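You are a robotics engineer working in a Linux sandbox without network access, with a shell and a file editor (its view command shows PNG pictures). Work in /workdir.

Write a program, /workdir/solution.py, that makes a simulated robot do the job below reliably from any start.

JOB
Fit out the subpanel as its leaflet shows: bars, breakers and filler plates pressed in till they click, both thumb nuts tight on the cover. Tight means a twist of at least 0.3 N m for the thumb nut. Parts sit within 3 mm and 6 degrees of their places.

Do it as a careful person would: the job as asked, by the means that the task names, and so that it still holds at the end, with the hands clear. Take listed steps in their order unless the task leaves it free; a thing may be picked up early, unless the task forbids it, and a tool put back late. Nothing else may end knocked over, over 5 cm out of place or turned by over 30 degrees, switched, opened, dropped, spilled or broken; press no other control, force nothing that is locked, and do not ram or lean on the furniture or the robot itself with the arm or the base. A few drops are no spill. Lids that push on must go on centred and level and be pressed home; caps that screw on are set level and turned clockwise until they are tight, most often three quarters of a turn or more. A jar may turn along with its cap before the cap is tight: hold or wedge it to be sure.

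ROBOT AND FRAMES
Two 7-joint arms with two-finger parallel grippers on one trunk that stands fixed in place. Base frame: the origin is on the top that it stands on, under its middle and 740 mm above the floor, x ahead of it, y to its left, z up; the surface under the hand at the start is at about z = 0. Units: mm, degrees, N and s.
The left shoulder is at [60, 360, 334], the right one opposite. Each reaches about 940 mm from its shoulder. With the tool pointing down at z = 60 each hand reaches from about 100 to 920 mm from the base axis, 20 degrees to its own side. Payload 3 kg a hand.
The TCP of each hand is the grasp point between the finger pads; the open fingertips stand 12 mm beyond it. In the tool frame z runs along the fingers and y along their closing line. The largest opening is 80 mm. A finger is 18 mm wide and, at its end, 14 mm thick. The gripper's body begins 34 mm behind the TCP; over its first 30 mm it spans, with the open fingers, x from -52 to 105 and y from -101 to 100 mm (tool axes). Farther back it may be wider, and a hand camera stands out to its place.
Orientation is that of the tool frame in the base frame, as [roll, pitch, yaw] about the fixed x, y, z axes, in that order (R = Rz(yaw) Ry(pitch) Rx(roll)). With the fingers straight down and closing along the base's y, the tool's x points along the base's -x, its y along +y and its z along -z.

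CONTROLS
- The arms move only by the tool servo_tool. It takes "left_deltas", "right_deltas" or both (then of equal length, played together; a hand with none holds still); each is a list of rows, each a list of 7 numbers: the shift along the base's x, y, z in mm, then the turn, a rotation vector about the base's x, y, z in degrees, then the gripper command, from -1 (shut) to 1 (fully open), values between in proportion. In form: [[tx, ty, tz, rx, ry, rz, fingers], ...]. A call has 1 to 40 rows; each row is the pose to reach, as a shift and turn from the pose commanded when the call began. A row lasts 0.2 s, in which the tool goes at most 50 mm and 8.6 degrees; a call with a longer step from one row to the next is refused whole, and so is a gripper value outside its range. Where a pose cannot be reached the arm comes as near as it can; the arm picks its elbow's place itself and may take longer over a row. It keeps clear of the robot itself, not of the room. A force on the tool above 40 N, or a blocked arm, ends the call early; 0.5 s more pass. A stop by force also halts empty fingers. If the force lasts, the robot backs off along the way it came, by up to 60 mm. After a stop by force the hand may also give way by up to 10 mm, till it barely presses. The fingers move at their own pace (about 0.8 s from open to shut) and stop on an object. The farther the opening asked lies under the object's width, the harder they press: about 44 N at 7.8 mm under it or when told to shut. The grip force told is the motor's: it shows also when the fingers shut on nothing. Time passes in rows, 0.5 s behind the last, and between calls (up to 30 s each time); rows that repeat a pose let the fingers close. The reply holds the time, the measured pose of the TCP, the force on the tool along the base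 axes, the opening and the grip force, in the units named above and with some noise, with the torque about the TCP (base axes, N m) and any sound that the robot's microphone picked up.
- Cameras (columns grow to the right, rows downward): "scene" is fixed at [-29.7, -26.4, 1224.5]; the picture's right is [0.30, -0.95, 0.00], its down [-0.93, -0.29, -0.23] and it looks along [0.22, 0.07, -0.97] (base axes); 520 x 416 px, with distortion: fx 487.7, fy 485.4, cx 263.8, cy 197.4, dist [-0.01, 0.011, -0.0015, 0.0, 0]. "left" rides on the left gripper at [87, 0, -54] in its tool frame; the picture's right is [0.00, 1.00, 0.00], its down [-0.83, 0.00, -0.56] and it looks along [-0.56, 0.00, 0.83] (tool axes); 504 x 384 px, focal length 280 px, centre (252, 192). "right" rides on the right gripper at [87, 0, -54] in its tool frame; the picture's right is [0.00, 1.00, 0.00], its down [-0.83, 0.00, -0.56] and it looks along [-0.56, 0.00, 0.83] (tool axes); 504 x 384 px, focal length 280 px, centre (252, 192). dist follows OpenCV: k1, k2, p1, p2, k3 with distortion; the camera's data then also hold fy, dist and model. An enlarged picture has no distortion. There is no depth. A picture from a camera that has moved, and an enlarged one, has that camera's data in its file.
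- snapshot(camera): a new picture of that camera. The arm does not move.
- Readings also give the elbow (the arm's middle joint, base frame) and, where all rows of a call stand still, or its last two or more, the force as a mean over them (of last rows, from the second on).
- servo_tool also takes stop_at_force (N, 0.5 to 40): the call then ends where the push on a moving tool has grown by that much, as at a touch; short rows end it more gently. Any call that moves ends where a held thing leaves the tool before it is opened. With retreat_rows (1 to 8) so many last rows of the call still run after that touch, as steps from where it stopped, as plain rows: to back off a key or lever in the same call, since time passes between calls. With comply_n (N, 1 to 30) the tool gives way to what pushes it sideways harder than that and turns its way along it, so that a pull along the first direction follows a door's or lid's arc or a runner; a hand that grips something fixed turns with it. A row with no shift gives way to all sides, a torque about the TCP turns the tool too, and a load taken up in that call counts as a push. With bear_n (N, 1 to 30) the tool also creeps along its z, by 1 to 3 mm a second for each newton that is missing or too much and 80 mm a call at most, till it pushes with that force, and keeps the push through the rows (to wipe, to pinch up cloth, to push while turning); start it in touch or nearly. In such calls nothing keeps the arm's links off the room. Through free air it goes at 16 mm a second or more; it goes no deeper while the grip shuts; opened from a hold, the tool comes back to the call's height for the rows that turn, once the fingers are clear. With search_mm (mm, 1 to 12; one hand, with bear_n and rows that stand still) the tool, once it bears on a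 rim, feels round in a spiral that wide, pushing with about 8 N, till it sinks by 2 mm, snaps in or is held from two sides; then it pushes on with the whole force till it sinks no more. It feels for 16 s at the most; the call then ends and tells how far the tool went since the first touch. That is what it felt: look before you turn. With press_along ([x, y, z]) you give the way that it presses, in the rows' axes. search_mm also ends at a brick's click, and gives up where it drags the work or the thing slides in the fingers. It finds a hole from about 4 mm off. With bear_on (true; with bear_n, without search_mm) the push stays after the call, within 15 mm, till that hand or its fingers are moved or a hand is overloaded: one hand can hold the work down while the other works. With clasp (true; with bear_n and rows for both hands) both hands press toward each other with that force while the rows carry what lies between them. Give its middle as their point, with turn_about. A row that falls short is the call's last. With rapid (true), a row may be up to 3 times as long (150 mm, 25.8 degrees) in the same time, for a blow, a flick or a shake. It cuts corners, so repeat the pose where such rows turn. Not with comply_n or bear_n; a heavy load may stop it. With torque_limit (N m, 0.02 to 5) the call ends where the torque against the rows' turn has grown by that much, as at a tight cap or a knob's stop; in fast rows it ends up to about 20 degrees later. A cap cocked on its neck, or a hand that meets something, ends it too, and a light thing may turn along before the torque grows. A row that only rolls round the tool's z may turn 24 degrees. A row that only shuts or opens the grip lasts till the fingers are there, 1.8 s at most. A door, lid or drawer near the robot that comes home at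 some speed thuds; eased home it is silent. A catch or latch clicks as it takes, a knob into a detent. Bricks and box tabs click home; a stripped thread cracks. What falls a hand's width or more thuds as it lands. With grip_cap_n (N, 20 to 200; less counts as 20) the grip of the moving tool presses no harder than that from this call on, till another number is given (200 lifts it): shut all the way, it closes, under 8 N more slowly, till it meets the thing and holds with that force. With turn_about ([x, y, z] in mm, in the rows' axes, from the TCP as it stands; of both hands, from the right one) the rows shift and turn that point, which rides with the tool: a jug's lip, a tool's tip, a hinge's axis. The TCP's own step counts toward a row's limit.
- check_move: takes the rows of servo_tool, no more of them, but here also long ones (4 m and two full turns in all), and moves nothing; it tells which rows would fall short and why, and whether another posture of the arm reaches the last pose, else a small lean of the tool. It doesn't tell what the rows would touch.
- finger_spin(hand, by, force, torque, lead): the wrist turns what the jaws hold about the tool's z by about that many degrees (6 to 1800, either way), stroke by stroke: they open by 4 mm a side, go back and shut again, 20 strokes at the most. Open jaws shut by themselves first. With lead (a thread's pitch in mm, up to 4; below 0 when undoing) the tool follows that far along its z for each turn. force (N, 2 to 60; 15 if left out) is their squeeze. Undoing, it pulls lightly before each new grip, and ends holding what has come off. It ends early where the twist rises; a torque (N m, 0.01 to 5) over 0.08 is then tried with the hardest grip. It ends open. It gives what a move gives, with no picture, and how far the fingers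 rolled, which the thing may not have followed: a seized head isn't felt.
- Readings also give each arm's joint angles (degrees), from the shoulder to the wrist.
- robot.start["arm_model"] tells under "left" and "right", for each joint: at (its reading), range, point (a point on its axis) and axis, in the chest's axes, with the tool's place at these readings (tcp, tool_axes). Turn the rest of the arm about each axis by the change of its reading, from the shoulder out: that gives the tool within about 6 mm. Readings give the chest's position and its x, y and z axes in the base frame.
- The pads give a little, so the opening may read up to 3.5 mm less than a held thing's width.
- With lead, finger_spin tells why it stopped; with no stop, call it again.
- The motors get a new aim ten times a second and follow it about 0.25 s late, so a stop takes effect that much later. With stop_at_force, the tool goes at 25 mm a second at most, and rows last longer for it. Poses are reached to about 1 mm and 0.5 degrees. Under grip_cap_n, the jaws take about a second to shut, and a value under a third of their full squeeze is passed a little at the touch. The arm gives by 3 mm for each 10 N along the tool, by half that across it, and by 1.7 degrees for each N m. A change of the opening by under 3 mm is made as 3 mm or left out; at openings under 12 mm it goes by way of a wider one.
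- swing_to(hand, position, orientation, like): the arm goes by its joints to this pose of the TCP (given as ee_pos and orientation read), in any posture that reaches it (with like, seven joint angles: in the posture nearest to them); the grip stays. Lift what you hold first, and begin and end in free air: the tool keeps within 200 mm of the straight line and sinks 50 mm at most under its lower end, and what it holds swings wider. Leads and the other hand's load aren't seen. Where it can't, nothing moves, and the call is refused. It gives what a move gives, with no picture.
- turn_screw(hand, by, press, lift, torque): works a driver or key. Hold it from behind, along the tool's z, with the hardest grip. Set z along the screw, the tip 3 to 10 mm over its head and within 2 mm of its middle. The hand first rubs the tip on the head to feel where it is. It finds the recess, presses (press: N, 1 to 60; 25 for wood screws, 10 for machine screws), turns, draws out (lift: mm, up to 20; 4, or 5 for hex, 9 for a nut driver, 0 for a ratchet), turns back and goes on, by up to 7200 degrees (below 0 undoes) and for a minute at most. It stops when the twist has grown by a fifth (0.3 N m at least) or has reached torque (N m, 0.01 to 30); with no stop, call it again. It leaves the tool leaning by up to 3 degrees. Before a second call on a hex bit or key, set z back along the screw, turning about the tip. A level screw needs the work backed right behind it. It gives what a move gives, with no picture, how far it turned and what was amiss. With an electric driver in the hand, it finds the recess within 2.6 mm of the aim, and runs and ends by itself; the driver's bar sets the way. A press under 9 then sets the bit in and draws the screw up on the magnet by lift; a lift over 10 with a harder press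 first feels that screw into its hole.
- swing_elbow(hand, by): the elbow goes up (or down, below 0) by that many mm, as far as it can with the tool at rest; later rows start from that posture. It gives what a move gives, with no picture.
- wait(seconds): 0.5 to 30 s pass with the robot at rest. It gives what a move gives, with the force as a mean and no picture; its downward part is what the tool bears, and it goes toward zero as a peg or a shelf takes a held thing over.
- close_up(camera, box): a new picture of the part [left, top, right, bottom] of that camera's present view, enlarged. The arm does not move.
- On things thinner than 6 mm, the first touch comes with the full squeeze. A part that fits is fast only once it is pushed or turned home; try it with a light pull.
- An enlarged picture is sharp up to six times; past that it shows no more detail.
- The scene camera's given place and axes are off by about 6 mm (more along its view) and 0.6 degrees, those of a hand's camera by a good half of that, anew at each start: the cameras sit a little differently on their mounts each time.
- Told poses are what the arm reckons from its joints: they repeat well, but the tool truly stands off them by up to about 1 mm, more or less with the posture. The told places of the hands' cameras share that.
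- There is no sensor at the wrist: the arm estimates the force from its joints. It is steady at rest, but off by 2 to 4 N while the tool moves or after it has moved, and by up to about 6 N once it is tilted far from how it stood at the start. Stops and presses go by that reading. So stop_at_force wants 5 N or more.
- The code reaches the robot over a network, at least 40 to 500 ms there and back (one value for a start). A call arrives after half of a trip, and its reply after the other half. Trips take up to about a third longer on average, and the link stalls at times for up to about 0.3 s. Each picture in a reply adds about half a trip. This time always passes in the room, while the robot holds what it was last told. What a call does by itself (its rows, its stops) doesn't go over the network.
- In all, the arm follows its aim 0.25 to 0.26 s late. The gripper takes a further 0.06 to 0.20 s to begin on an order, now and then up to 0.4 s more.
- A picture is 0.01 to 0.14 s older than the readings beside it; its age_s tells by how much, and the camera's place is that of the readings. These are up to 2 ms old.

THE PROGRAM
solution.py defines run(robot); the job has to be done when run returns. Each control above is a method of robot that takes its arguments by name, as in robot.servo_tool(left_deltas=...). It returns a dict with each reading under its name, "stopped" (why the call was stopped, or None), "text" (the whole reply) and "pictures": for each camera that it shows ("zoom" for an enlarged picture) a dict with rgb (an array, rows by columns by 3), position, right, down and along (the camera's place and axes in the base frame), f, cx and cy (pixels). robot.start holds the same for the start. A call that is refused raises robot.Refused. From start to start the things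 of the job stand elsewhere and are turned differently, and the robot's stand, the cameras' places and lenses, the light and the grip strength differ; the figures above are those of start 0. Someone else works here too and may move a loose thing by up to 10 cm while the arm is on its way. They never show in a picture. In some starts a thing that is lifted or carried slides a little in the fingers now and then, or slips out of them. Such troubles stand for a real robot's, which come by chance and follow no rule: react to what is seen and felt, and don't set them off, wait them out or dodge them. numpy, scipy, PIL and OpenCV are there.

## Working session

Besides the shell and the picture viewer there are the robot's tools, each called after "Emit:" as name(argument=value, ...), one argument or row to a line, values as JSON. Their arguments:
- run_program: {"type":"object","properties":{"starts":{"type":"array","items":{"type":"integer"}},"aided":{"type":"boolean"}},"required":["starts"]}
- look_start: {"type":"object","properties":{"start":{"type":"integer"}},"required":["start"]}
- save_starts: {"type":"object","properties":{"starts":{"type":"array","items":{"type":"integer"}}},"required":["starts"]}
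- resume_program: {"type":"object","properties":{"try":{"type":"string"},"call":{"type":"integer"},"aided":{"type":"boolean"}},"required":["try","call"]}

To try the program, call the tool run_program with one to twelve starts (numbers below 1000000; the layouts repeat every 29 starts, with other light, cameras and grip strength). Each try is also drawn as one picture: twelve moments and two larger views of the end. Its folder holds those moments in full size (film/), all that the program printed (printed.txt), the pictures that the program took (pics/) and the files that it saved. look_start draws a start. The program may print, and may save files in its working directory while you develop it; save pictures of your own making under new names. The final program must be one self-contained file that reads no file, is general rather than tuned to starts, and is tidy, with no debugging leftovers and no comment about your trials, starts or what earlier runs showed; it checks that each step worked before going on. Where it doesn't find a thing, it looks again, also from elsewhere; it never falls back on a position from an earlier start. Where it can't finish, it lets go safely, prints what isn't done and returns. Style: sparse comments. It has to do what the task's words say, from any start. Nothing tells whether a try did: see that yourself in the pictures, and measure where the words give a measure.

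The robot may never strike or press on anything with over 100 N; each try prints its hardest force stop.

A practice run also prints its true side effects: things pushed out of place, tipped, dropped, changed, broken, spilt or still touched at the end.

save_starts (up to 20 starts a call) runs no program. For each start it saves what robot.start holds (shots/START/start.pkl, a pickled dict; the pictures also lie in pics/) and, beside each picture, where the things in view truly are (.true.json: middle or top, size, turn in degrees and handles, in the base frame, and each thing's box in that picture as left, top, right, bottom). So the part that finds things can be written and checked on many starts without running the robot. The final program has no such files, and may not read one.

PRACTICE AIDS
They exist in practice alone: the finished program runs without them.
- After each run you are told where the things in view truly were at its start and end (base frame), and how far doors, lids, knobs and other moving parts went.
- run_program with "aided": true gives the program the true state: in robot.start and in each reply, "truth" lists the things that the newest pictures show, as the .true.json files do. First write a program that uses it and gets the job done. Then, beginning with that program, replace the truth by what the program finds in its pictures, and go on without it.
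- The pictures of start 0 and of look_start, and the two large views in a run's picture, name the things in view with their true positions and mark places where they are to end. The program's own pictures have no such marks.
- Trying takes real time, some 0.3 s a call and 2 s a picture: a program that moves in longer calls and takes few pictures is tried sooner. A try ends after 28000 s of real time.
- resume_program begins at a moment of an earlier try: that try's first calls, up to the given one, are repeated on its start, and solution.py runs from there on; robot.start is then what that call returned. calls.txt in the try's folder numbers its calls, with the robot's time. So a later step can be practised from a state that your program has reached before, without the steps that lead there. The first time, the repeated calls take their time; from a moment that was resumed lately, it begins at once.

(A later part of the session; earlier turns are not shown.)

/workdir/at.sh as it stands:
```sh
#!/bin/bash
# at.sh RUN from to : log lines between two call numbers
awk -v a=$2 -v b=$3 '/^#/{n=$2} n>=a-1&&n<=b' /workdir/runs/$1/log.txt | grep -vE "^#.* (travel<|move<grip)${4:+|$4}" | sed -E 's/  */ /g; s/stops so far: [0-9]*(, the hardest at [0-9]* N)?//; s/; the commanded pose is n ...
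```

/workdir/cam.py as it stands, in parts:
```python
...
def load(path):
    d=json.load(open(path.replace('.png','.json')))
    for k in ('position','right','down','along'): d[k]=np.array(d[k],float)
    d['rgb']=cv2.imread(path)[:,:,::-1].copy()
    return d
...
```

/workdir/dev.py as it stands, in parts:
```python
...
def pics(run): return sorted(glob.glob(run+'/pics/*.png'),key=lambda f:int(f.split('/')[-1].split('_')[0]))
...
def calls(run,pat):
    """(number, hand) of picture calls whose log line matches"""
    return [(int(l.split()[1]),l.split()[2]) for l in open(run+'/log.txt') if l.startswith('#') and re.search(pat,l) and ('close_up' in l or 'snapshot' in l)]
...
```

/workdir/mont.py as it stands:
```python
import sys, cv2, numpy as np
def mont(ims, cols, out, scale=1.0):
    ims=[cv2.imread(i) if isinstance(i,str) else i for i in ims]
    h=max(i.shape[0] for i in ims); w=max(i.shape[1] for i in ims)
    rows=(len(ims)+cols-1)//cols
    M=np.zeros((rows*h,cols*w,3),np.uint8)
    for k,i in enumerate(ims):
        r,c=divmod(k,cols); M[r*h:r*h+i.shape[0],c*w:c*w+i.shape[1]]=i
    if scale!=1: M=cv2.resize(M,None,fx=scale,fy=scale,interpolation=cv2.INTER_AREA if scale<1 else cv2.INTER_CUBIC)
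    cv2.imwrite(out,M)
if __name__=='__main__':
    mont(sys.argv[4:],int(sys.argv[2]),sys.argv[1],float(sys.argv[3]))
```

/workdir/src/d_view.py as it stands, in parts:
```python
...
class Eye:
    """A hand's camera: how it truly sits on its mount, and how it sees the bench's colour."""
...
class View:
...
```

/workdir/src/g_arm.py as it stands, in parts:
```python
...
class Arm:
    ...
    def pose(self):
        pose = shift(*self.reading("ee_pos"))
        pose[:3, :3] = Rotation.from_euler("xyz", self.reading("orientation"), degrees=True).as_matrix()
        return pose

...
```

Emit:
run_program(
  starts=[200,201,202,203,204,205,206,207,208,209,210,211],
)

```text
start 200: the program ran to its end; ended at 2212 s after 990 calls; force stops 1, the hardest at 40 N; side effects: none; picture: runs/039_start200/film.png
truly, at the start (base frame, mm): subpanel cover middle [396.0, 494.0, 31.0], turned 180.0 degrees; white neutral bar middle [490.0, 245.0, 12.0], turned -90.0 degrees; green ground bar middle [476.0, 344.0, 7.0], turned -26.0 degrees; white main breaker middle [320.0, -85.0, 25.0], turned -58.0 degrees; red breaker middle [318.0, -192.0, 12.0], turned 97.0 degrees; blue breaker middle [499.0, 56.0, 12.0], turned -10.0 degrees; yellow breaker middle [556.0, -107.0, 12.0], turned 37.0 degrees; red breaker middle [443.0, -175.0, 12.0], turned -44.0 degrees; blue breaker middle [78.0, 118.0, 12.0], turned 162.0 degrees; filler plate middle [173.0, 220.0, 11.0], turned -127.0 degrees; filler plate middle [76.0, -10.0, 11.0], turned 4.0 degrees; thumb nut middle [448.0, 170.0, 9.0], turned 141.0 degrees; thumb nut middle [536.0, 215.0, 9.0], turned -169.0 degrees; cover rest middle [396.0, 494.0, 9.0], turned -90.0 degrees; subpanel leaflet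 middle [665.0, 233.0, 133.0], turned -90.0 degrees; manifold leaflet middle [886.0, 230.0, 133.0], turned 90.0 degrees
truly, at the end (base frame, mm): subpanel cover middle [324.0, 199.0, 75.0], turned -90.0 degrees; white neutral bar middle [273.0, 266.0, 42.0], turned 90.0 degrees; green ground bar middle [273.0, 134.0, 42.0], turned -90.0 degrees; white main breaker middle [353.0, 302.0, 51.0], turned -90.0 degrees; red breaker middle [353.0, 264.0, 51.0], turned -90.0 degrees; blue breaker middle [353.0, 213.0, 51.0], turned -90.0 degrees; blue breaker middle [353.0, 238.0, 51.0], turned -90.0 degrees; yellow breaker middle [353.0, 187.0, 51.0], turned -90.0 degrees; red breaker middle [353.0, 162.0, 51.0], turned -90.0 degrees; blue breaker middle [353.0, 137.0, 51.0], turned -90.0 degrees; filler plate middle [352.0, 85.0, 69.0], turned 91.0 degrees; filler plate middle [352.0, 110.0, 69.0], turned 90.0 degrees; thumb nut middle [305.0, 49.0, 74.0], turned 101.0 degrees; thumb nut middle [305.0, 351.0, 74.0], turned 80.0 degrees
The subpanel is fitted out.

start 201: the program ran to its end; ended at 1935 s after 1021 calls; force stops 0; side effects: none; picture: runs/039_start201/film.png
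truly, at the start (base frame, mm): subpanel cover middle [309.0, 583.0, 26.0], turned 129.0 degrees; white neutral bar middle [487.0, 193.0, 7.0], turned -119.0 degrees; green ground bar middle [512.0, 73.0, 7.0], turned 98.0 degrees; white main breaker middle [106.0, 66.0, 25.0], turned 98.0 degrees; blue breaker middle [580.0, -122.0, 12.0], turned -150.0 degrees; blue breaker middle [481.0, -211.0, 12.0], turned -166.0 degrees; yellow breaker middle [285.0, -97.0, 12.0], turned -27.0 degrees; red breaker middle [439.0, 44.0, 35.0], turned 170.0 degrees; blue breaker middle [237.0, -263.0, 12.0], turned 110.0 degrees; filler plate middle [373.0, -190.0, 11.0], turned -53.0 degrees; filler plate middle [456.0, -112.0, 11.0], turned -50.0 degrees; thumb nut middle [476.0, 323.0, 9.0], turned 55.0 degrees; thumb nut middle [529.0, 323.0, 9.0], turned -14.0 degrees; cover rest middle [377.0, 508.0, 9.0], turned -96.0 degrees; subpanel leaflet middle [664.0, 240.0, 133.0], turned -90.0 degrees
truly, at the end (base frame, mm): subpanel cover middle [324.0, 200.0, 75.0], turned -90.0 degrees; white neutral bar middle [273.0, 266.0, 42.0], turned 90.0 degrees; green ground bar middle [273.0, 134.0, 42.0], turned -90.0 degrees; white main breaker middle [353.0, 302.0, 51.0], turned -90.0 degrees; red breaker middle [353.0, 162.0, 51.0], turned -90.0 degrees; blue breaker middle [353.0, 213.0, 51.0], turned -90.0 degrees; blue breaker middle [353.0, 137.0, 51.0], turned -90.0 degrees; yellow breaker middle [353.0, 187.0, 51.0], turned -90.0 degrees; red breaker middle [353.0, 263.0, 51.0], turned -90.0 degrees; blue breaker middle [353.0, 238.0, 51.0], turned -90.0 degrees; filler plate middle [352.0, 86.0, 69.0], turned -90.0 degrees; filler plate middle [352.0, 111.0, 69.0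], turned 90.0 degrees; thumb nut middle [305.0, 351.0, 74.0], turned 145.0 degrees; thumb nut middle [305.0, 49.0, 74.0], turned -108.0 degrees
The subpanel is fitted out.

start 202: the program ran to its end; ended at 1845 s after 948 calls; force stops 0; side effects: none; picture: runs/039_start202/film.png
truly, at the start (base frame, mm): subpanel cover middle [329.0, 577.0, 25.0], turned -104.0 degrees; white neutral bar middle [489.0, 216.0, 7.0], turned 30.0 degrees; green ground bar middle [477.0, 36.0, 7.0], turned -125.0 degrees; white main breaker middle [202.0, -82.0, 25.0], turned -145.0 degrees; blue breaker middle [363.0, 5.0, 35.0], turned 109.0 degrees; blue breaker middle [221.0, -264.0, 12.0], turned -82.0 degrees; yellow breaker middle [497.0, -80.0, 12.0], turned -35.0 degrees; red breaker middle [488.0, -173.0, 12.0], turned -97.0 degrees; blue breaker middle [315.0, -150.0, 12.0], turned 135.0 degrees; filler plate middle [322.0, -54.0, 11.0], turned 71.0 degrees; filler plate middle [445.0, -267.0, 11.0], turned 4.0 degrees; thumb nut middle [490.0, 138.0, 9.0], turned 144.0 degrees; thumb nut middle [489.0, 292.0, 9.0], turned 92.0 degrees; subpanel leaflet middle [664.0, 240.0, 133.0], turned -90.0 degrees; cover rest middle [357.0, 516.0, 9.0], turned -89.0 degrees
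truly, at the end (base frame, mm): subpanel cover middle [325.0, 200.0, 75.0], turned -90.0 degrees; white neutral bar middle [273.0, 266.0, 42.0], turned -90.0 degrees; white main breaker middle [353.0, 302.0, 51.0], turned -90.0 degrees; red breaker middle [353.0, 162.0, 51.0], turned -90.0 degrees; blue breaker middle [353.0, 238.0, 51.0], turned -90.0 degrees; blue breaker middle [353.0, 136.0, 51.0], turned -90.0 degrees; yellow breaker middle [353.0, 187.0, 51.0], turned -90.0 degrees; red breaker middle [353.0, 263.0, 51.0], turned -90.0 degrees; blue breaker middle [353.0, 213.0, 51.0], turned -90.0 degrees; filler plate middle [352.0, 111.0, 69.0], turned 90.0 degrees; filler plate middle [352.0, 86.0, 69.0], turned 90.0 degrees; thumb nut middle [305.0, 351.0, 74.0], turned -166.0 degrees; thumb nut middle [305.0, 49.0, 74.0], turned -179.0 degrees
The subpanel is fitted out.

start 203: the program ran to its end; ended at 2054 s after 911 calls; force stops 0; side effects: none; picture: runs/039_start203/film.png
truly, at the start (base frame, mm): subpanel cover middle [277.0, 601.0, 22.0], turned -58.0 degrees; white neutral bar middle [461.0, -9.0, 7.0], turned 71.0 degrees; green ground bar middle [247.0, -35.0, 7.0], turned 33.0 degrees; white main breaker middle [454.0, -308.0, 25.0], turned 40.0 degrees; blue breaker middle [145.0, 169.0, 35.0], turned 157.0 degrees; blue breaker middle [316.0, -134.0, 12.0], turned 99.0 degrees; yellow breaker middle [564.0, 4.0, 12.0], turned 96.0 degrees; red breaker middle [565.0, -130.0, 12.0], turned -36.0 degrees; filler plate middle [458.0, -213.0, 11.0], turned 49.0 degrees; filler plate middle [271.0, -222.0, 11.0], turned -73.0 degrees; thumb nut middle [216.0, 134.0, 9.0], turned -91.0 degrees; thumb nut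 middle [460.0, 166.0, 9.0], turned 9.0 degrees; subpanel leaflet middle [652.0, 275.0, 133.0], turned -91.0 degrees; cover rest middle [310.0, 521.0, 9.0], turned -70.0 degrees
truly, at the end (base frame, mm): subpanel cover middle [325.0, 199.0, 75.0], turned -90.0 degrees; white neutral bar middle [273.0, 266.0, 42.0], turned -90.0 degrees; green ground bar middle [273.0, 134.0, 42.0], turned -90.0 degrees; white main breaker middle [353.0, 302.0, 51.0], turned -90.0 degrees; red breaker middle [353.0, 162.0, 51.0], turned -90.0 degrees; blue breaker middle [353.0, 238.0, 51.0], turned -90.0 degrees; blue breaker middle [353.0, 213.0, 51.0], turned -90.0 degrees; yellow breaker middle [353.0, 187.0, 51.0], turned -90.0 degrees; red breaker middle [353.0, 264.0, 51.0], turned -90.0 degrees; blue breaker middle [353.0, 136.0, 51.0], turned -90.0 degrees; filler plate middle [353.0, 110.0, 69.0], turned 90.0 degrees; filler plate middle [354.0, 85.0, 69.0], turned -90.0 degrees; thumb nut middle [305.0, 49.0, 74.0], turned 164.0 degrees; thumb nut middle [305.0, 351.0, 74.0], turned -175.0 degrees
The subpanel is fitted out.

start 204: the program ran to its end; ended at 2299 s after 1144 calls; force stops 0; side effects: none; picture: runs/039_start204/film.png
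truly, at the start (base frame, mm): subpanel cover middle [304.0, 595.0, 24.0], turned 59.0 degrees; white neutral bar middle [528.0, 253.0, 7.0], turned -84.0 degrees; green ground bar middle [447.0, 96.0, 12.0], turned -94.0 degrees; white main breaker middle [171.0, 88.0, 25.0], turned 139.0 degrees; red breaker middle [537.0, 22.0, 12.0], turned 54.0 degrees; blue breaker middle [236.0, -222.0, 12.0], turned -112.0 degrees; blue breaker middle [493.0, -225.0, 12.0], turned 176.0 degrees; yellow breaker middle [329.0, -76.0, 12.0], turned 150.0 degrees; red breaker middle [612.0, -107.0, 12.0], turned -33.0 degrees; blue breaker middle [283.0, -331.0, 12.0], turned -99.0 degrees; filler plate middle [431.0, -52.0, 11.0], turned 62.0 degrees; filler plate middle [142.0, -37.0, 11.0], turned -152.0 degrees; thumb nut middle [474.0, 328.0, 9.0], turned -140.0 degrees; thumb nut middle [453.0, 267.0, 9.0], turned 137.0 degrees; subpanel leaflet middle [670.0, 220.0, 133.0], turned -90.0 degrees; cover rest middle [308.0, 513.0, 9.0], turned -100.0 degrees
truly, at the end (base frame, mm): subpanel cover middle [325.0, 199.0, 75.0], turned -90.0 degrees; white neutral bar middle [273.0, 266.0, 42.0], turned 90.0 degrees; green ground bar middle [273.0, 134.0, 42.0], turned -90.0 degrees; white main breaker middle [353.0, 302.0, 51.0], turned -90.0 degrees; red breaker middle [353.0, 162.0, 51.0], turned -90.0 degrees; blue breaker middle [353.0, 213.0, 51.0], turned -90.0 degrees; blue breaker middle [353.0, 238.0, 51.0], turned -90.0 degrees; yellow breaker middle [353.0, 187.0, 51.0], turned -90.0 degrees; red breaker middle [353.0, 263.0, 51.0], turned -90.0 degrees; blue breaker middle [353.0, 137.0, 51.0], turned -90.0 degrees; filler plate middle [354.0, 110.0, 69.0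], turned 90.0 degrees; filler plate middle [354.0, 84.0, 69.0], turned -90.0 degrees; thumb nut middle [305.0, 351.0, 74.0], turned 95.0 degrees; thumb nut middle [305.0, 49.0, 74.0], turned 129.0 degrees
The subpanel is fitted out.

start 205: the program ran to its end; ended at 2046 s after 997 calls; force stops 1, the hardest at 87 N; side effects: none; picture: runs/039_start205/film.png
truly, at the start (base frame, mm): subpanel cover middle [251.0, 452.0, 26.0], turned 104.0 degrees; white neutral bar middle [441.0, 200.0, 7.0], turned 84.0 degrees; green ground bar middle [505.0, -6.0, 7.0], turned 53.0 degrees; white main breaker middle [220.0, -207.0, 25.0], turned -163.0 degrees; red breaker middle [154.0, 72.0, 12.0], turned 97.0 degrees; blue breaker middle [544.0, -185.0, 12.0], turned -152.0 degrees; blue breaker middle [241.0, -349.0, 12.0], turned 37.0 degrees; yellow breaker middle [427.0, -111.0, 12.0], turned -150.0 degrees; red breaker middle [469.0, -310.0, 12.0], turned -169.0 degrees; blue breaker middle [410.0, -198.0, 12.0], turned 153.0 degrees; filler plate middle [317.0, -147.0, 11.0], turned 62.0 degrees; filler plate middle [409.0, -391.0, 11.0], turned 109.0 degrees; thumb nut middle [496.0, 202.0, 9.0], turned 154.0 degrees; thumb nut middle [464.0, 92.0, 9.0], turned -122.0 degrees; subpanel leaflet middle [671.0, 108.0, 133.0], turned -90.0 degrees; cover rest middle [297.0, 396.0, 9.0], turned -84.0 degrees
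truly, at the end (base frame, mm): subpanel cover middle [325.0, 99.0, 75.0], turned -90.0 degrees; white neutral bar middle [273.0, 166.0, 42.0], turned -90.0 degrees; white main breaker middle [353.0, 202.0, 51.0], turned -90.0 degrees; red breaker middle [353.0, 62.0, 51.0], turned -90.0 degrees; blue breaker middle [353.0, 113.0, 51.0], turned -90.0 degrees; blue breaker middle [353.0, 138.0, 51.0], turned -90.0 degrees; yellow breaker middle [353.0, 87.0, 51.0], turned -90.0 degrees; red breaker middle [353.0, 164.0, 51.0], turned -90.0 degrees; blue breaker middle [353.0, 36.0, 51.0], turned -90.0 degrees; filler plate middle [353.0, -16.0, 69.0], turned 90.0 degrees; filler plate middle [353.0, 10.0, 69.0], turned -90.0 degrees; thumb nut middle [305.0, 251.0, 74.0], turned 23.0 degrees; thumb nut middle [305.0, -51.0, 74.0], turned -98.0 degrees
The subpanel is fitted out.

start 206: the program ran to its end; ended at 2273 s after 1101 calls; force stops 0; side effects: none; picture: runs/039_start206/film.png
truly, at the start (base frame, mm): subpanel cover middle [304.0, 543.0, 31.0], turned 170.0 degrees; white neutral bar middle [452.0, 200.0, 7.0], turned 94.0 degrees; green ground bar middle [502.0, -4.0, 7.0], turned 108.0 degrees; white main breaker middle [642.0, 25.0, 25.0], turned 12.0 degrees; red breaker middle [244.0, -226.0, 12.0], turned 11.0 degrees; blue breaker middle [364.0, -98.0, 12.0], turned -118.0 degrees; yellow breaker middle [365.0, -3.0, 12.0], turned 126.0 degrees; red breaker middle [346.0, -213.0, 12.0], turned 116.0 degrees; blue breaker middle [263.0, -355.0, 12.0], turned -134.0 degrees; filler plate middle [573.0, -223.0, 11.0], turned -27.0 degrees; thumb nut middle [472.0, 372.0, 9.0], turned -177.0 degrees; thumb nut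 middle [441.0, 305.0, 9.0], turned 35.0 degrees; subpanel leaflet middle [618.0, 308.0, 133.0], turned -89.0 degrees; cover rest middle [334.0, 505.0, 9.0], turned -87.0 degrees
truly, at the end (base frame, mm): subpanel cover middle [326.0, 199.0, 75.0], turned -90.0 degrees; white neutral bar middle [273.0, 266.0, 42.0], turned -90.0 degrees; white main breaker middle [353.0, 302.0, 51.0], turned -90.0 degrees; red breaker middle [353.0, 162.0, 51.0], turned -90.0 degrees; blue breaker middle [353.0, 238.0, 51.0], turned -90.0 degrees; blue breaker middle [353.0, 213.0, 51.0], turned -90.0 degrees; yellow breaker middle [353.0, 187.0, 51.0], turned -90.0 degrees; red breaker middle [353.0, 264.0, 51.0], turned -90.0 degrees; blue breaker middle [353.0, 137.0, 51.0], turned -90.0 degrees; filler plate middle [353.0, 84.0, 69.0], turned 90.0 degrees; filler plate middle [354.0, 110.0, 69.0], turned 90.0 degrees; thumb nut middle [305.0, 351.0, 74.0], turned -1.0 degrees; thumb nut middle [305.0, 49.0, 74.0], turned -5.0 degrees
The subpanel is fitted out.

start 207: the program ran to its end; ended at 2019 s after 1034 calls; force stops 0; side effects: none; picture: runs/039_start207/film.png
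truly, at the start (base frame, mm): subpanel cover middle [416.0, 434.0, 27.0], turned 168.0 degrees; white neutral bar middle [518.0, 28.0, 12.0], turned -82.0 degrees; green ground bar middle [450.0, -84.0, 12.0], turned -100.0 degrees; white main breaker middle [291.0, -327.0, 25.0], turned -42.0 degrees; blue breaker middle [652.0, -248.0, 12.0], turned 42.0 degrees; blue breaker middle [540.0, -208.0, 12.0], turned -44.0 degrees; yellow breaker middle [466.0, -374.0, 12.0], turned 40.0 degrees; red breaker middle [447.0, -181.0, 12.0], turned 112.0 degrees; filler plate middle [367.0, -228.0, 11.0], turned 14.0 degrees; thumb nut middle [442.0, 56.0, 9.0], turned -144.0 degrees; thumb nut middle [451.0, 190.0, 9.0], turned 29.0 degrees; subpanel leaflet middle [664.0, 40.0, 133.0], turned -90.0 degrees; manifold leaflet middle [886.0, 30.0, 133.0], turned 90.0 degrees
truly, at the end (base frame, mm): subpanel cover middle [326.0, -1.0, 75.0], turned -90.0 degrees; white neutral bar middle [273.0, 66.0, 42.0], turned 90.0 degrees; green ground bar middle [273.0, -66.0, 42.0], turned -90.0 degrees; white main breaker middle [353.0, 102.0, 51.0], turned -91.0 degrees; red breaker middle [353.0, -38.0, 51.0], turned -90.0 degrees; blue breaker middle [353.0, 13.0, 51.0], turned -90.0 degrees; blue breaker middle [353.0, 38.0, 51.0], turned -90.0 degrees; yellow breaker middle [353.0, -13.0, 51.0], turned -90.0 degrees; red breaker middle [353.0, 64.0, 51.0], turned -90.0 degrees; blue breaker middle [353.0, -64.0, 51.0], turned -90.0 degrees; filler plate middle [354.0, -90.0, 69.0], turned 90.0 degrees; filler plate middle [354.0, -115.0, 69.0], turned -90.0 degrees; thumb nut middle [305.0, -151.0, 74.0], turned -128.0 degrees; thumb nut middle [305.0, 151.0, 74.0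], turned 7.0 degrees
The subpanel is fitted out.

start 208: the program ran to its end; ended at 1932 s after 1001 calls; force stops 1, the hardest at 40 N; side effects: none; picture: runs/039_start208/film.png
truly, at the start (base frame, mm): subpanel cover middle [393.0, 627.0, 24.0], turned -105.0 degrees; white neutral bar middle [441.0, 271.0, 8.0], turned -73.0 degrees; green ground bar middle [501.0, 35.0, 7.0], turned -174.0 degrees; white main breaker middle [605.0, -58.0, 25.0], turned -44.0 degrees; red breaker middle [178.0, -209.0, 12.0], turned -82.0 degrees; blue breaker middle [358.0, -128.0, 12.0], turned -83.0 degrees; blue breaker middle [319.0, 8.0, 35.0], turned 102.0 degrees; yellow breaker middle [461.0, -263.0, 12.0], turned -173.0 degrees; blue breaker middle [468.0, -94.0, 12.0], turned 83.0 degrees; filler plate middle [152.0, -66.0, 11.0], turned 63.0 degrees; thumb nut middle [471.0, 148.0, 9.0], turned 161.0 degrees; thumb nut middle [503.0, 309.0, 9.0], turned 59.0 degrees; cover rest middle [389.0, 525.0, 9.0], turned -104.0 degrees; subpanel leaflet middle [659.0, 289.0, 133.0], turned -90.0 degrees
truly, at the end (base frame, mm): subpanel cover middle [326.0, 199.0, 75.0], turned -90.0 degrees; white neutral bar middle [273.0, 266.0, 42.0], turned 90.0 degrees; green ground bar middle [273.0, 134.0, 42.0], turned -90.0 degrees; white main breaker middle [353.0, 302.0, 51.0], turned -90.0 degrees; red breaker middle [353.0, 162.0, 51.0], turned -90.0 degrees; blue breaker middle [353.0, 238.0, 51.0], turned -90.0 degrees; blue breaker middle [353.0, 213.0, 51.0], turned -90.0 degrees; yellow breaker middle [353.0, 187.0, 51.0], turned -90.0 degrees; red breaker middle [353.0, 263.0, 51.0], turned -90.0 degrees; blue breaker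 middle [353.0, 136.0, 51.0], turned -90.0 degrees; filler plate middle [354.0, 110.0, 69.0], turned 90.0 degrees; filler plate middle [354.0, 85.0, 69.0], turned 90.0 degrees; thumb nut middle [305.0, 351.0, 74.0], turned -16.0 degrees; thumb nut middle [305.0, 49.0, 74.0], turned -74.0 degrees
The subpanel is fitted out.

start 209: the program ran to its end; ended at 2251 s after 986 calls; force stops 0; side effects: none; picture: runs/039_start209/film.png
truly, at the start (base frame, mm): subpanel cover middle [393.0, 634.0, 30.0], turned 179.0 degrees; white neutral bar middle [474.0, 271.0, 7.0], turned 137.0 degrees; green ground bar middle [490.0, 134.0, 7.0], turned -177.0 degrees; white main breaker middle [97.0, 126.0, 25.0], turned -172.0 degrees; red breaker middle [423.0, -51.0, 12.0], turned -106.0 degrees; blue breaker middle [564.0, -47.0, 12.0], turned 47.0 degrees; blue breaker middle [625.0, -175.0, 12.0], turned 179.0 degrees; yellow breaker middle [478.0, -159.0, 12.0], turned -79.0 degrees; red breaker middle [236.0, -285.0, 12.0], turned -15.0 degrees; blue breaker middle [489.0, -255.0, 12.0], turned 109.0 degrees; filler plate middle [249.0, -180.0, 11.0], turned 15.0 degrees; filler plate middle [157.0, -113.0, 11.0], turned -10.0 degrees; thumb nut middle [433.0, 81.0, 9.0], turned 80.0 degrees; thumb nut middle [504.0, 357.0, 9.0], turned -28.0 degrees; subpanel leaflet middle [664.0, 240.0, 133.0], turned -90.0 degrees; cover rest middle [399.0, 541.0, 9.0], turned -96.0 degrees
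truly, at the end (base frame, mm): subpanel cover middle [325.0, 199.0, 75.0], turned -90.0 degrees; white neutral bar middle [273.0, 266.0, 42.0], turned -90.0 degrees; green ground bar middle [273.0, 134.0, 42.0], turned 90.0 degrees; white main breaker middle [353.0, 302.0, 51.0], turned -90.0 degrees; red breaker middle [353.0, 162.0, 51.0], turned -90.0 degrees; blue breaker middle [353.0, 137.0, 51.0], turned -90.0 degrees; blue breaker middle [353.0, 238.0, 51.0], turned -90.0 degrees; yellow breaker middle [353.0, 187.0, 51.0], turned -90.0 degrees; red breaker middle [353.0, 264.0, 51.0], turned -90.0 degrees; blue breaker middle [353.0, 213.0, 51.0], turned -90.0 degrees; filler plate middle [353.0, 110.0, 69.0], turned -90.0 degrees; filler plate middle [353.0, 84.0, 69.0], turned 90.0 degrees; thumb nut middle [305.0, 49.0, 74.0], turned 135.0 degrees; thumb nut middle [305.0, 351.0, 74.0], turned 91.0 degrees; cover rest middle [399.0, 541.0, 9.0], turned -96.0 degrees
The subpanel is fitted out.

start 210: the program ran to its end; ended at 2123 s after 1006 calls; force stops 0; side effects: none; picture: runs/039_start210/film.png
truly, at the start (base frame, mm): subpanel cover middle [261.0, 619.0, 30.0], turned -170.0 degrees; white neutral bar middle [506.0, 265.0, 7.0], turned -119.0 degrees; green ground bar middle [558.0, -111.0, 7.0], turned -40.0 degrees; white main breaker middle [486.0, 104.0, 25.0], turned 103.0 degrees; blue breaker middle [396.0, -133.0, 12.0], turned -157.0 degrees; blue breaker middle [246.0, -238.0, 12.0], turned -174.0 degrees; yellow breaker middle [355.0, -331.0, 12.0], turned 119.0 degrees; red breaker middle [558.0, -215.0, 12.0], turned -46.0 degrees; blue breaker middle [224.0, -117.0, 12.0], turned -131.0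 degrees; filler plate middle [327.0, -37.0, 11.0], turned 166.0 degrees; filler plate middle [454.0, -14.0, 11.0], turned -6.0 degrees; thumb nut middle [438.0, 220.0, 9.0], turned -47.0 degrees; cover rest middle [282.0, 529.0, 9.0], turned -92.0 degrees; subpanel leaflet middle [666.0, 263.0, 133.0], turned -88.0 degrees
truly, at the end (base frame, mm): subpanel cover middle [326.0, 199.0, 75.0], turned -90.0 degrees; white neutral bar middle [273.0, 266.0, 42.0], turned 90.0 degrees; green ground bar middle [273.0, 134.0, 42.0], turned 90.0 degrees; white main breaker middle [353.0, 302.0, 51.0], turned -90.0 degrees; red breaker middle [353.0, 162.0, 51.0], turned -90.0 degrees; blue breaker middle [353.0, 238.0, 51.0], turned -90.0 degrees; blue breaker middle [353.0, 136.0, 51.0], turned -90.0 degrees; yellow breaker middle [353.0, 187.0, 51.0], turned -90.0 degrees; red breaker middle [353.0, 264.0, 51.0], turned -90.0 degrees; blue breaker middle [353.0, 213.0, 51.0], turned -90.0 degrees; filler plate middle [354.0, 85.0, 69.0], turned -90.0 degrees; filler plate middle [354.0, 111.0, 69.0], turned 90.0 degrees; thumb nut middle [305.0, 351.0, 74.0], turned 67.0 degrees; thumb nut middle [305.0, 49.0, 74.0], turned -151.0 degrees
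The subpanel is fitted out.

start 211: the program ran to its end; ended at 1875 s after 906 calls; force stops 0; side effects: none; picture: runs/039_start211/film.png
truly, at the start (base frame, mm): subpanel cover middle [285.0, 400.0, 26.0], turned 80.0 degrees; white neutral bar middle [482.0, 70.0, 7.0], turned -138.0 degrees; green ground bar middle [469.0, -19.0, 7.0], turned 155.0 degrees; white main breaker middle [643.0, -228.0, 25.0], turned -101.0 degrees; red breaker middle [238.0, -467.0, 12.0], turned -60.0 degrees; blue breaker middle [362.0, -299.0, 12.0], turned 77.0 degrees; blue breaker middle [506.0, -165.0, 12.0], turned -27.0 degrees; yellow breaker middle [344.0, -218.0, 12.0], turned 94.0 degrees; red breaker middle [520.0, -262.0, 35.0], turned -97.0 degrees; blue breaker middle [539.0, -375.0, 12.0], turned 99.0 degrees; filler plate middle [433.0, -400.0, 11.0], turned 11.0 degrees; filler plate middle [206.0, -291.0, 11.0], turned 76.0 degrees; thumb nut middle [487.0, 147.0, 9.0], turned 110.0 degrees; thumb nut middle [515.0, -79.0, 9.0], turned 13.0 degrees; subpanel leaflet middle [662.0, 132.0, 133.0], turned -92.0 degrees; cover rest middle [371.0, 332.0, 9.0], turned -74.0 degrees
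truly, at the end (base frame, mm): subpanel cover middle [324.0, -1.0, 75.0], turned -90.0 degrees; white neutral bar middle [273.0, 66.0, 42.0], turned 90.0 degrees; green ground bar middle [273.0, -66.0, 42.0], turned 90.0 degrees; white main breaker middle [353.0, 102.0, 51.0], turned -90.0 degrees; red breaker middle [353.0, -38.0, 51.0], turned -90.0 degrees; blue breaker middle [353.0, -63.0, 51.0], turned -90.0 degrees; blue breaker middle [353.0, 38.0, 51.0], turned -90.0 degrees; yellow breaker middle [353.0, -13.0, 51.0], turned -89.0 degrees; red breaker middle [353.0, 64.0, 51.0], turned -90.0 degrees; blue breaker middle [353.0, 13.0, 51.0], turned -90.0 degrees; filler plate middle [353.0, -90.0, 69.0], turned 90.0 degrees; filler plate middle [353.0, -116.0, 69.0], turned 90.0 degrees; thumb nut middle [305.0, 151.0, 74.0], turned -26.0 degrees; thumb nut middle [305.0, -151.0, 74.0], turned 64.0 degrees
The subpanel is fitted out.
```

```bash
cd /workdir; ls runs/039_start205; cat runs/039_start205/printed.txt; head -5 runs/039_start205/calls.txt | cut -c1-300; grep -n -i "limit\|87 N" runs/039_start205/calls.txt | grep -v torque | cut -c1-300 | head
```

```text
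calls.txt
film
film.png
pics
printed.txt
solution.py
The subpanel is fitted out.
1 2.7 s swing_to
2 3.9 s wait
3 5.8 s swing_to
4 7.0 s wait
5 7.2 s snapshot
```

View /workdir/runs/039_start205/film.png

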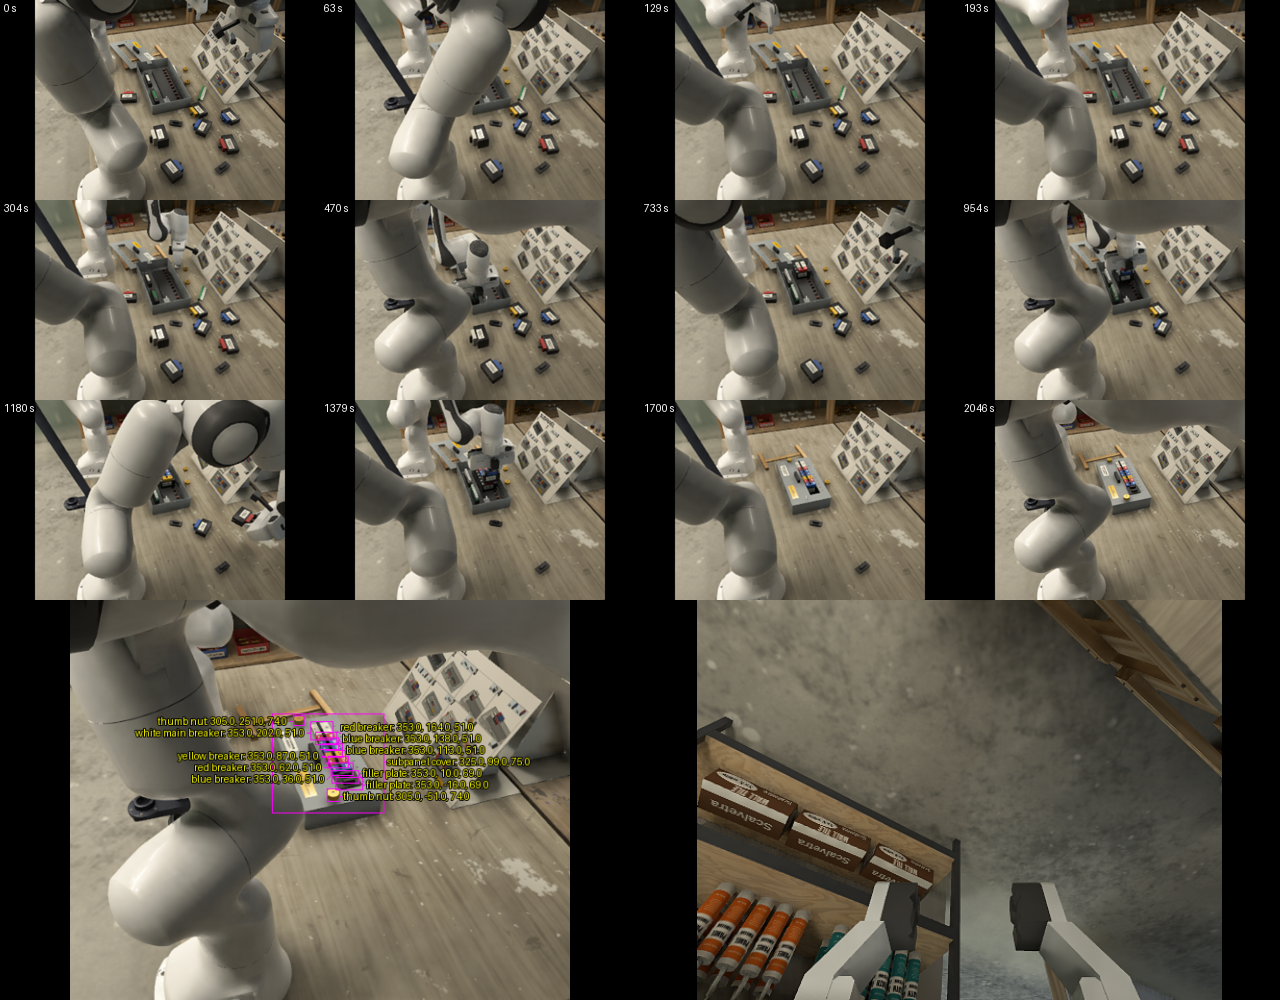

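```bash
cd /workdir && cat > tmp/u1.py <<'E'
import sys; sys.path.insert(0,'/workdir')
from dev import *
run='runs/'+sys.argv[1]
C=[(int(l.split()[0]),float(l.split()[1]),l.split()[3]) for l in open(run+'/calls.txt')]
fs=iter(pics(run)[3:])
for i,(n,t,c) in enumerate(C):
    if c in('close_up','snapshot'):
        f=next(fs); v=View(load(f),Eye()); p=v.fingers.pose[:3,3]
        if p[2]<135 and 240<p[0]<375 and abs(p[1]-float(sys.argv[2]))<165:
            out=[]
            for k in range(i+1,min(i+14,len(C))):
                if C[k][2]!='servo_tool': break
                out.append(round(C[k][1]-C[k-1][1],1))
            print(n,p.round(),out)
E
python3 tmp/u1.py 039_start205 100
```

```text
228 [275. 190.  63.] [1.8, 2.4, 3.3, 2.4, 3.3, 1.0, 0.9, 1.3, 2.7]
271 [273.  11.  63.] [1.9, 3.6, 3.3, 1.1, 1.3, 2.7]
342 [354. 200.  94.] [5.3, 4.4, 3.3, 1.0, 2.6, 2.7, 2.6]
390 [353. 161.  93.] [1.9, 4.3, 1.1, 1.3, 2.7, 2.5]
440 [355. 137.  93.] [1.9, 4.2, 3.3, 1.1, 0.9, 1.3, 2.7]
512 [354. 110.  93.] [1.9, 4.3, 3.3, 1.1, 1.7, 2.7]
584 [355.  86.  93.] [2.1, 4.3, 3.3, 1.3, 0.8, 1.4, 2.6]
655 [355.  59.  93.] [2.0, 3.4, 3.3, 0.9, 1.3, 2.7]
728 [354.  34.  93.] [2.0, 4.4, 3.3, 1.1, 1.7, 2.7]
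754 [304. 100. 114.] [1.8, 6.8, 1.3, 1.3, 2.7]
779 [306. 253. 108.] [1.9, 7.5, 17.3, 3.1, 0.9]
785 [306. 251.  84.] [1.9, 4.3, 1.1, 1.5, 9.8, 2.2, 5.3, 1.3, 5.1, 1.3, 5.3, 1.5, 5.1]
890 [309. -47. 108.] [1.9, 3.6, 4.2, 3.1]
895 [308. -52.  85.] [1.9, 4.9, 1.0, 1.5, 7.5, 2.3, 5.4, 1.5, 5.1, 1.3, 5.3, 1.3, 5.1]
961 [355.   9.  97.] [2.1, 2.8, 3.3, 1.1, 1.8, 2.7]
986 [354. -17.  97.] [1.9, 2.7, 3.3, 1.1, 1.3, 2.7]
```

```bash
cd /workdir; cat > solution.py <<'E'
def run(robot):
    print([l for l in robot.start["text"].split("\n") if 'stop' in l or 'ee_pos' in l or 'heard' in l or 'touch' in l])
    print([l for l in robot.wait(seconds=0.5)["text"].split("\n") if 'stop' in l])
E
```

```text
(no output)
```

Emit:
resume_program(
  try="039_start205",
  call=756,
  aided=true,
)

```text
start 205: the program ran to its end; ended at 1446 s after 1 calls; force stops 1, the hardest at 87 N; side effects: pn cover is still touched; picture: runs/040_start205/film.png
truly, at the start (base frame, mm): subpanel cover middle [251.0, 452.0, 26.0], turned 104.0 degrees; white neutral bar middle [441.0, 200.0, 7.0], turned 84.0 degrees; green ground bar middle [505.0, -6.0, 7.0], turned 53.0 degrees; white main breaker middle [220.0, -207.0, 25.0], turned -163.0 degrees; red breaker middle [154.0, 72.0, 12.0], turned 97.0 degrees; blue breaker middle [544.0, -185.0, 12.0], turned -152.0 degrees; blue breaker middle [241.0, -349.0, 12.0], turned 37.0 degrees; yellow breaker middle [427.0, -111.0, 12.0], turned -150.0 degrees; red breaker middle [469.0, -310.0, 12.0], turned -169.0 degrees; blue breaker middle [410.0, -198.0, 12.0], turned 153.0 degrees; filler plate middle [317.0, -147.0, 11.0], turned 62.0 degrees; filler plate middle [409.0, -391.0, 11.0], turned 109.0 degrees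; thumb nut middle [496.0, 202.0, 9.0], turned 154.0 degrees; thumb nut middle [464.0, 92.0, 9.0], turned -122.0 degrees; subpanel leaflet middle [671.0, 108.0, 133.0], turned -90.0 degrees; cover rest middle [297.0, 396.0, 9.0], turned -84.0 degrees
truly, at the end (base frame, mm): subpanel cover middle [326.0, 100.0, 75.0], turned -90.0 degrees; white neutral bar middle [273.0, 166.0, 42.0], turned -90.0 degrees; green ground bar middle [273.0, 34.0, 42.0], turned 90.0 degrees; red breaker middle [353.0, 62.0, 51.0], turned -90.0 degrees; yellow breaker middle [353.0, 87.0, 51.0], turned -90.0 degrees; blue breaker middle [353.0, 37.0, 51.0], turned -90.0 degrees; filler plate middle [317.0, -147.0, 11.0], turned 62.0 degrees; filler plate middle [409.0, -391.0, 11.0], turned 109.0 degrees; thumb nut middle [496.0, 202.0, 9.0], turned 154.0 degrees; thumb nut middle [464.0, 92.0, 9.0], turned -122.0 degrees; cover rest middle [297.0, 396.0, 9.0], turned -84.0 degrees; subpanel leaflet middle [671.0, 108.0, 133.0], turned -90.0 degrees
['left_ee_pos: [304.7, 100.5, 82.7]', 'right_ee_pos: [381.0, -358.7, 776.6]', 'stops so far: 1, the hardest at 87 N', "stopped in row 30 (left hand): the force on the tool changed by as much as was asked; the commanded pose now lies on the row's line, as far along as the tool got"]
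['stops so far: 1, the hardest at 87 N']
```

Emit:
resume_program(
  try="039_start205",
  call=232,
  aided=true,
)

```text
start 205: the program ran to its end; ended at 395 s after 1 calls; force stops 0; side effects: pn neutral is still touched; picture: runs/041_start205/film.png
truly, at the start (base frame, mm): subpanel cover middle [251.0, 452.0, 26.0], turned 104.0 degrees; white neutral bar middle [441.0, 200.0, 7.0], turned 84.0 degrees; green ground bar middle [505.0, -6.0, 7.0], turned 53.0 degrees; white main breaker middle [220.0, -207.0, 25.0], turned -163.0 degrees; red breaker middle [154.0, 72.0, 12.0], turned 97.0 degrees; blue breaker middle [544.0, -185.0, 12.0], turned -152.0 degrees; blue breaker middle [241.0, -349.0, 12.0], turned 37.0 degrees; yellow breaker middle [427.0, -111.0, 12.0], turned -150.0 degrees; red breaker middle [469.0, -310.0, 12.0], turned -169.0 degrees; blue breaker middle [410.0, -198.0, 12.0], turned 153.0 degrees; filler plate middle [317.0, -147.0, 11.0], turned 62.0 degrees; filler plate middle [409.0, -391.0, 11.0], turned 109.0 degrees; thumb nut middle [496.0, 202.0, 9.0], turned 154.0 degrees; thumb nut middle [464.0, 92.0, 9.0], turned -122.0 degrees; subpanel leaflet middle [671.0, 108.0, 133.0], turned -90.0 degrees; cover rest middle [297.0, 396.0, 9.0], turned -84.0 degrees
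truly, at the end (base frame, mm): white neutral bar middle [273.0, 167.0, 44.0], turned -90.0 degrees; green ground bar middle [505.0, -6.0, 7.0], turned 53.0 degrees; white main breaker middle [220.0, -207.0, 25.0], turned -163.0 degrees; red breaker middle [154.0, 72.0, 12.0], turned 97.0 degrees; blue breaker middle [544.0, -185.0, 12.0], turned -152.0 degrees; blue breaker middle [241.0, -349.0, 12.0], turned 37.0 degrees; yellow breaker middle [427.0, -111.0, 12.0], turned -150.0 degrees; red breaker middle [469.0, -310.0, 12.0], turned -169.0 degrees; blue breaker middle [410.0, -198.0, 12.0], turned 153.0 degrees; filler plate middle [317.0, -147.0, 11.0], turned 62.0 degrees; filler plate middle [409.0, -391.0, 11.0], turned 109.0 degrees; thumb nut middle [496.0, 202.0, 9.0], turned 154.0 degrees; thumb nut middle [464.0, 92.0, 9.0], turned -122.0 degrees; cover rest middle [297.0, 396.0, 9.0], turned -84.0 degrees; subpanel leaflet middle [671.0, 108.0, 133.0], turned -90.0 degrees
['left_ee_pos: [381.5, 360.1, 777.5]', 'right_ee_pos: [273.2, 189.0, 48.3]', 'the right tool went since the first touch: [-0.7, -0.2, -4.8]', 'stopped in row 9 (right hand): it sank and bears again, or is held from two sides; the commanded pose is now the measured one']
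[]
```

```bash
cd /workdir; awk '{printf "%s:%s%.1f ", $1, substr($4,1,2), $2-t; t=$2} ' runs/039_start205/calls.txt | tr ' ' '\n' | sed -n '150,236p' | tr '\n' ' '; echo; ./at.sh 037_start147 164 195 | cut -c1-150
```

```text
150:cl1.2 151:sw4.1 152:wa1.1 153:sn0.2 154:cl0.6 155:cl2.3 156:cl1.0 157:cl1.1 158:cl0.5 159:cl1.8 160:cl0.7 161:sw2.8 162:wa1.1 163:sn0.2 164:sw2.7 165:wa1.1 166:sn0.2 167:sw3.9 168:wa1.2 169:sn0.2 170:cl0.7 171:cl0.5 172:cl0.5 173:cl1.8 174:cl0.7 175:sw4.5 176:wa1.1 177:sw4.6 178:wa1.2 179:se1.1 180:cl0.2 181:se5.6 182:se4.5 183:se1.8 184:se1.5 185:se1.3 186:se1.7 187:se1.7 188:se1.1 189:se1.3 190:se1.3 191:se1.1 192:se2.7 193:se1.5 194:cl0.2 195:sw10.7 196:wa1.2 197:se1.1 198:cl0.2 199:se3.5 200:se2.5 201:se3.9 202:se1.1 203:se1.5 204:se2.7 205:cl0.2 206:sw3.6 207:wa1.2 208:sw3.9 209:wa1.1 210:cl0.2 211:se1.3 212:cl0.2 213:se1.9 214:se1.9 215:se3.5 216:se1.5 217:se1.3 218:se1.8 219:cl0.2 220:sw4.8 221:sw2.8 222:wa1.2 223:sw3.9 224:wa1.2 225:cl0.2 226:se4.2 227:se3.2 228:cl0.3 229:se1.8 230:se2.4 231:se3.3 232:se2.4 233:se3.3 234:se1.0 235:se0.9 236:se1.3 
# 163 r look<take_stock<g close_up
 locate 1.5s ['main breaker', 'white bar'] [627.21 -319.54 15. ] -> None
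# 164 r look<take_stock<g close_up
 locate 0.3s ['filler plate'] [764.42 -308.6 15. ] -> None
AUDIT ok cover [250.57 452.43 25.84] 0.61 5.72 5 0.93
AUDIT ok rest [297.19 395.96 9. ] 0.2 0.0 0 0.15
AUDIT ok thumb nut [464.04 91.26 9. ] 0.75 0.0 0 0.85
AUDIT ok thumb nut [496.14 201.12 9. ] 0.89 0.0 0 0.81
AUDIT ok white bar [441.65 199.08 7.41] 1.13 102.0 102 0.79
AUDIT ok red breaker [153.05 72.88 12.55] 1.29 90.0 90 0.92
AUDIT ok main breaker [219.59 -206.34 25.25] 0.78 90.0 90 0.76
AUDIT ok blue breaker [409.72 -196.07 12.55] 1.94 90.0 90 0.54
AUDIT ok blue breaker [543.26 -183.57 12.55] 1.61 90.0 90 0.8
AUDIT ok yellow breaker [426.83 -108.91 12.55] 2.09 90.0 90 0.9
AUDIT ok filler plate [316.41 -145.44 11. ] 1.66 0.0 0 0.98
AUDIT ok green bar [504.36 -4.71 7.41] 1.44 102.0 102 0.85
AUDIT ok red breaker [468.43 -309.07 12.55] 1.09 90.0 90 0.93
AUDIT ok blue breaker [240.68 -347.92 12.55] 1.12 90.0 90 0.69
AUDIT ok filler plate [408.18 -389.73 11. ] 1.51 0.0 0 1.0
>> put_in white bar call 164 t 237.3
>> drag white bar [441.65 199.08 7.41] left 2.51 [36. 84.] -24.0 43.0 [0. 18.91 7.5 ] [-0. -1. 0.]
# 165 r swing<travel<park 243.5 [379.1 -360.2 779.1] F [0.8 0. -0.9] w 79.9 
# 167 l swing<travel<hover 249.0 [436.9 199.4 126.4] F [0.3 -0.7 -2.4] w 79.9 
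# 170 l look<confirm<drag close_up
 locate 4.2s ['white bar'] [441.65 199.08 7.41] -> white bar [441.63 199.46 7.41] z [0.97 -0.11 -0.21] x [0.11 0.99 0. ] 0.81
# 172 l move<feel<drag 261.4 [437. 199.9 34.4] F [0.3 -0.5 -1.4] w 43.0 s10
# 173 l move<feel<drag 263.5 [437.2 200.1 28.5] F [0.1 -0.2 -1.3] w 43.0 s7 stopped in row 7 (left hand): the force on the tool changed by as much as 
# 174 l move<feel<drag 264.9 [437.1 200.1 28.4] F [-2. 1. 7.1] w 43.0 s20
# 175 l move<drag<g 266.1 [449.9 210.5 28.7] F [0.1 -0.9 4.4] w 43.0 
# 176 l move<drag<g 267.4 [461.4 224.4 28.5] F [-0.8 -1.2 3.4] w 43.2 
# 177 l move<drag<g 269.0 [473.9 237.8 28.6] F [-0.5 -1.6 8.2] w 43.0 
# 178 l move<drag<g 270.0 [474. 248.9 28.6] F [1.5 -1.6 4.1] w 43.0 
# 179 l move<drag<g 271.2 [473.7 260.9 28.6] F [-1.2 -5.4 6.8] w 43.0 
# 180 l move<drag<g 272.4 [474.2 273.3 28.4] F [1.2 -3.1 6.6] w 43.0 
# 181 l move<drag<g 273.6 [473.4 285.1 28.5] F [1.4 -2.7 6.9] w 43.0 
# 182 l move<dip<__exit__ 276.2 [472.3 286.2 123.1] F [-0.7 -0.3 -3.2] w 43.0 
# 184 l look<confirm<drag close_up
 locate 3.4s ['white bar'] [477.25 282.9 7.39] -> white bar [476.68 279.41 7.39] z [0.86 -0.46 -0.21] x [0.47 0.88 0. ] 0.88
>> pick white bar [476.68 279.41 7.39] left 9.71 24 [20. 8.52 12. ] [-0.26 -0.97 -0. ]
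# 185 l swing<travel<hover 289.5 [486.3 298.9 115.7] F [0.4 -1. -1. ] w 79.9 
# 188 l look<confirm<pick close_up
 locate 3.0s ['white bar'] [476.68 279.41 7.39] -> white bar [475.81 279.08 7.39] z [0.86 -0.46 -0.21] x [0.47 0.88 0. ] 0.83
# 190 l move<feel<pick 298.4 [486.2 297.9 76.6] F [1.2 -1.2 -1. ] w 40.1 s10
# 191 l move<feel<pick 302.4 [486.4 298.4 15.8] F [2.1 1.4 -1.5] w 40.1 s10
# 192 l move<feel<pick 303.4 [485.3 296.6 16.1] F [1.7 -0.1 -2.4] w 40.1 s10
# 194 l move<dip<__exit__ 307.4 [484.7 296.8 115.4] F [0.2 0.9 -1.4] w 23.3 
# 195 l look<gauge<gauge close_up
 gauge 0.1s True 0.79 0.79 [19.02 8.59 12.01] [-0.26 -0.97 0. ]
>> hand_over 16 [-24. 0. 15.92] [0.26 -0. -0.97]
```

Emit:
resume_program(
  try="039_start205",
  call=346,
  aided=true,
)

```text
start 205: the program ran to its end; ended at 625 s after 1 calls; force stops 0; side effects: pn breaker1 is still touched; picture: runs/042_start205/film.png
truly, at the start (base frame, mm): subpanel cover middle [251.0, 452.0, 26.0], turned 104.0 degrees; white neutral bar middle [441.0, 200.0, 7.0], turned 84.0 degrees; green ground bar middle [505.0, -6.0, 7.0], turned 53.0 degrees; white main breaker middle [220.0, -207.0, 25.0], turned -163.0 degrees; red breaker middle [154.0, 72.0, 12.0], turned 97.0 degrees; blue breaker middle [544.0, -185.0, 12.0], turned -152.0 degrees; blue breaker middle [241.0, -349.0, 12.0], turned 37.0 degrees; yellow breaker middle [427.0, -111.0, 12.0], turned -150.0 degrees; red breaker middle [469.0, -310.0, 12.0], turned -169.0 degrees; blue breaker middle [410.0, -198.0, 12.0], turned 153.0 degrees; filler plate middle [317.0, -147.0, 11.0], turned 62.0 degrees; filler plate middle [409.0, -391.0, 11.0], turned 109.0 degrees; thumb nut middle [496.0, 202.0,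 9.0], turned 154.0 degrees; thumb nut middle [464.0, 92.0, 9.0], turned -122.0 degrees; subpanel leaflet middle [671.0, 108.0, 133.0], turned -90.0 degrees; cover rest middle [297.0, 396.0, 9.0], turned -84.0 degrees
truly, at the end (base frame, mm): subpanel cover middle [251.0, 452.0, 26.0], turned 104.0 degrees; white neutral bar middle [273.0, 166.0, 42.0], turned -90.0 degrees; green ground bar middle [273.0, 34.0, 42.0], turned 90.0 degrees; white main breaker middle [353.0, 202.0, 51.0], turned -90.0 degrees; red breaker middle [154.0, 72.0, 12.0], turned 97.0 degrees; blue breaker middle [544.0, -185.0, 12.0], turned -152.0 degrees; blue breaker middle [241.0, -349.0, 12.0], turned 37.0 degrees; yellow breaker middle [427.0, -111.0, 12.0], turned -150.0 degrees; red breaker middle [469.0, -310.0, 12.0], turned -169.0 degrees; blue breaker middle [410.0, -198.0, 12.0], turned 153.0 degrees; filler plate middle [317.0, -147.0, 11.0], turned 62.0 degrees; filler plate middle [409.0, -391.0, 11.0], turned 109.0 degrees; thumb nut middle [496.0, 202.0, 9.0], turned 154.0 degrees; thumb nut middle [464.0, 92.0, 9.0], turned -122.0 degrees; cover rest middle [297.0, 396.0, 9.0], turned -84.0 degrees; subpanel leaflet middle [671.0, 108.0, 133.0], turned -90.0 degrees
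['left_ee_pos: [353.4, 202.2, 73.0]', 'right_ee_pos: [381.1, -359.7, 777.8]']
[]
```

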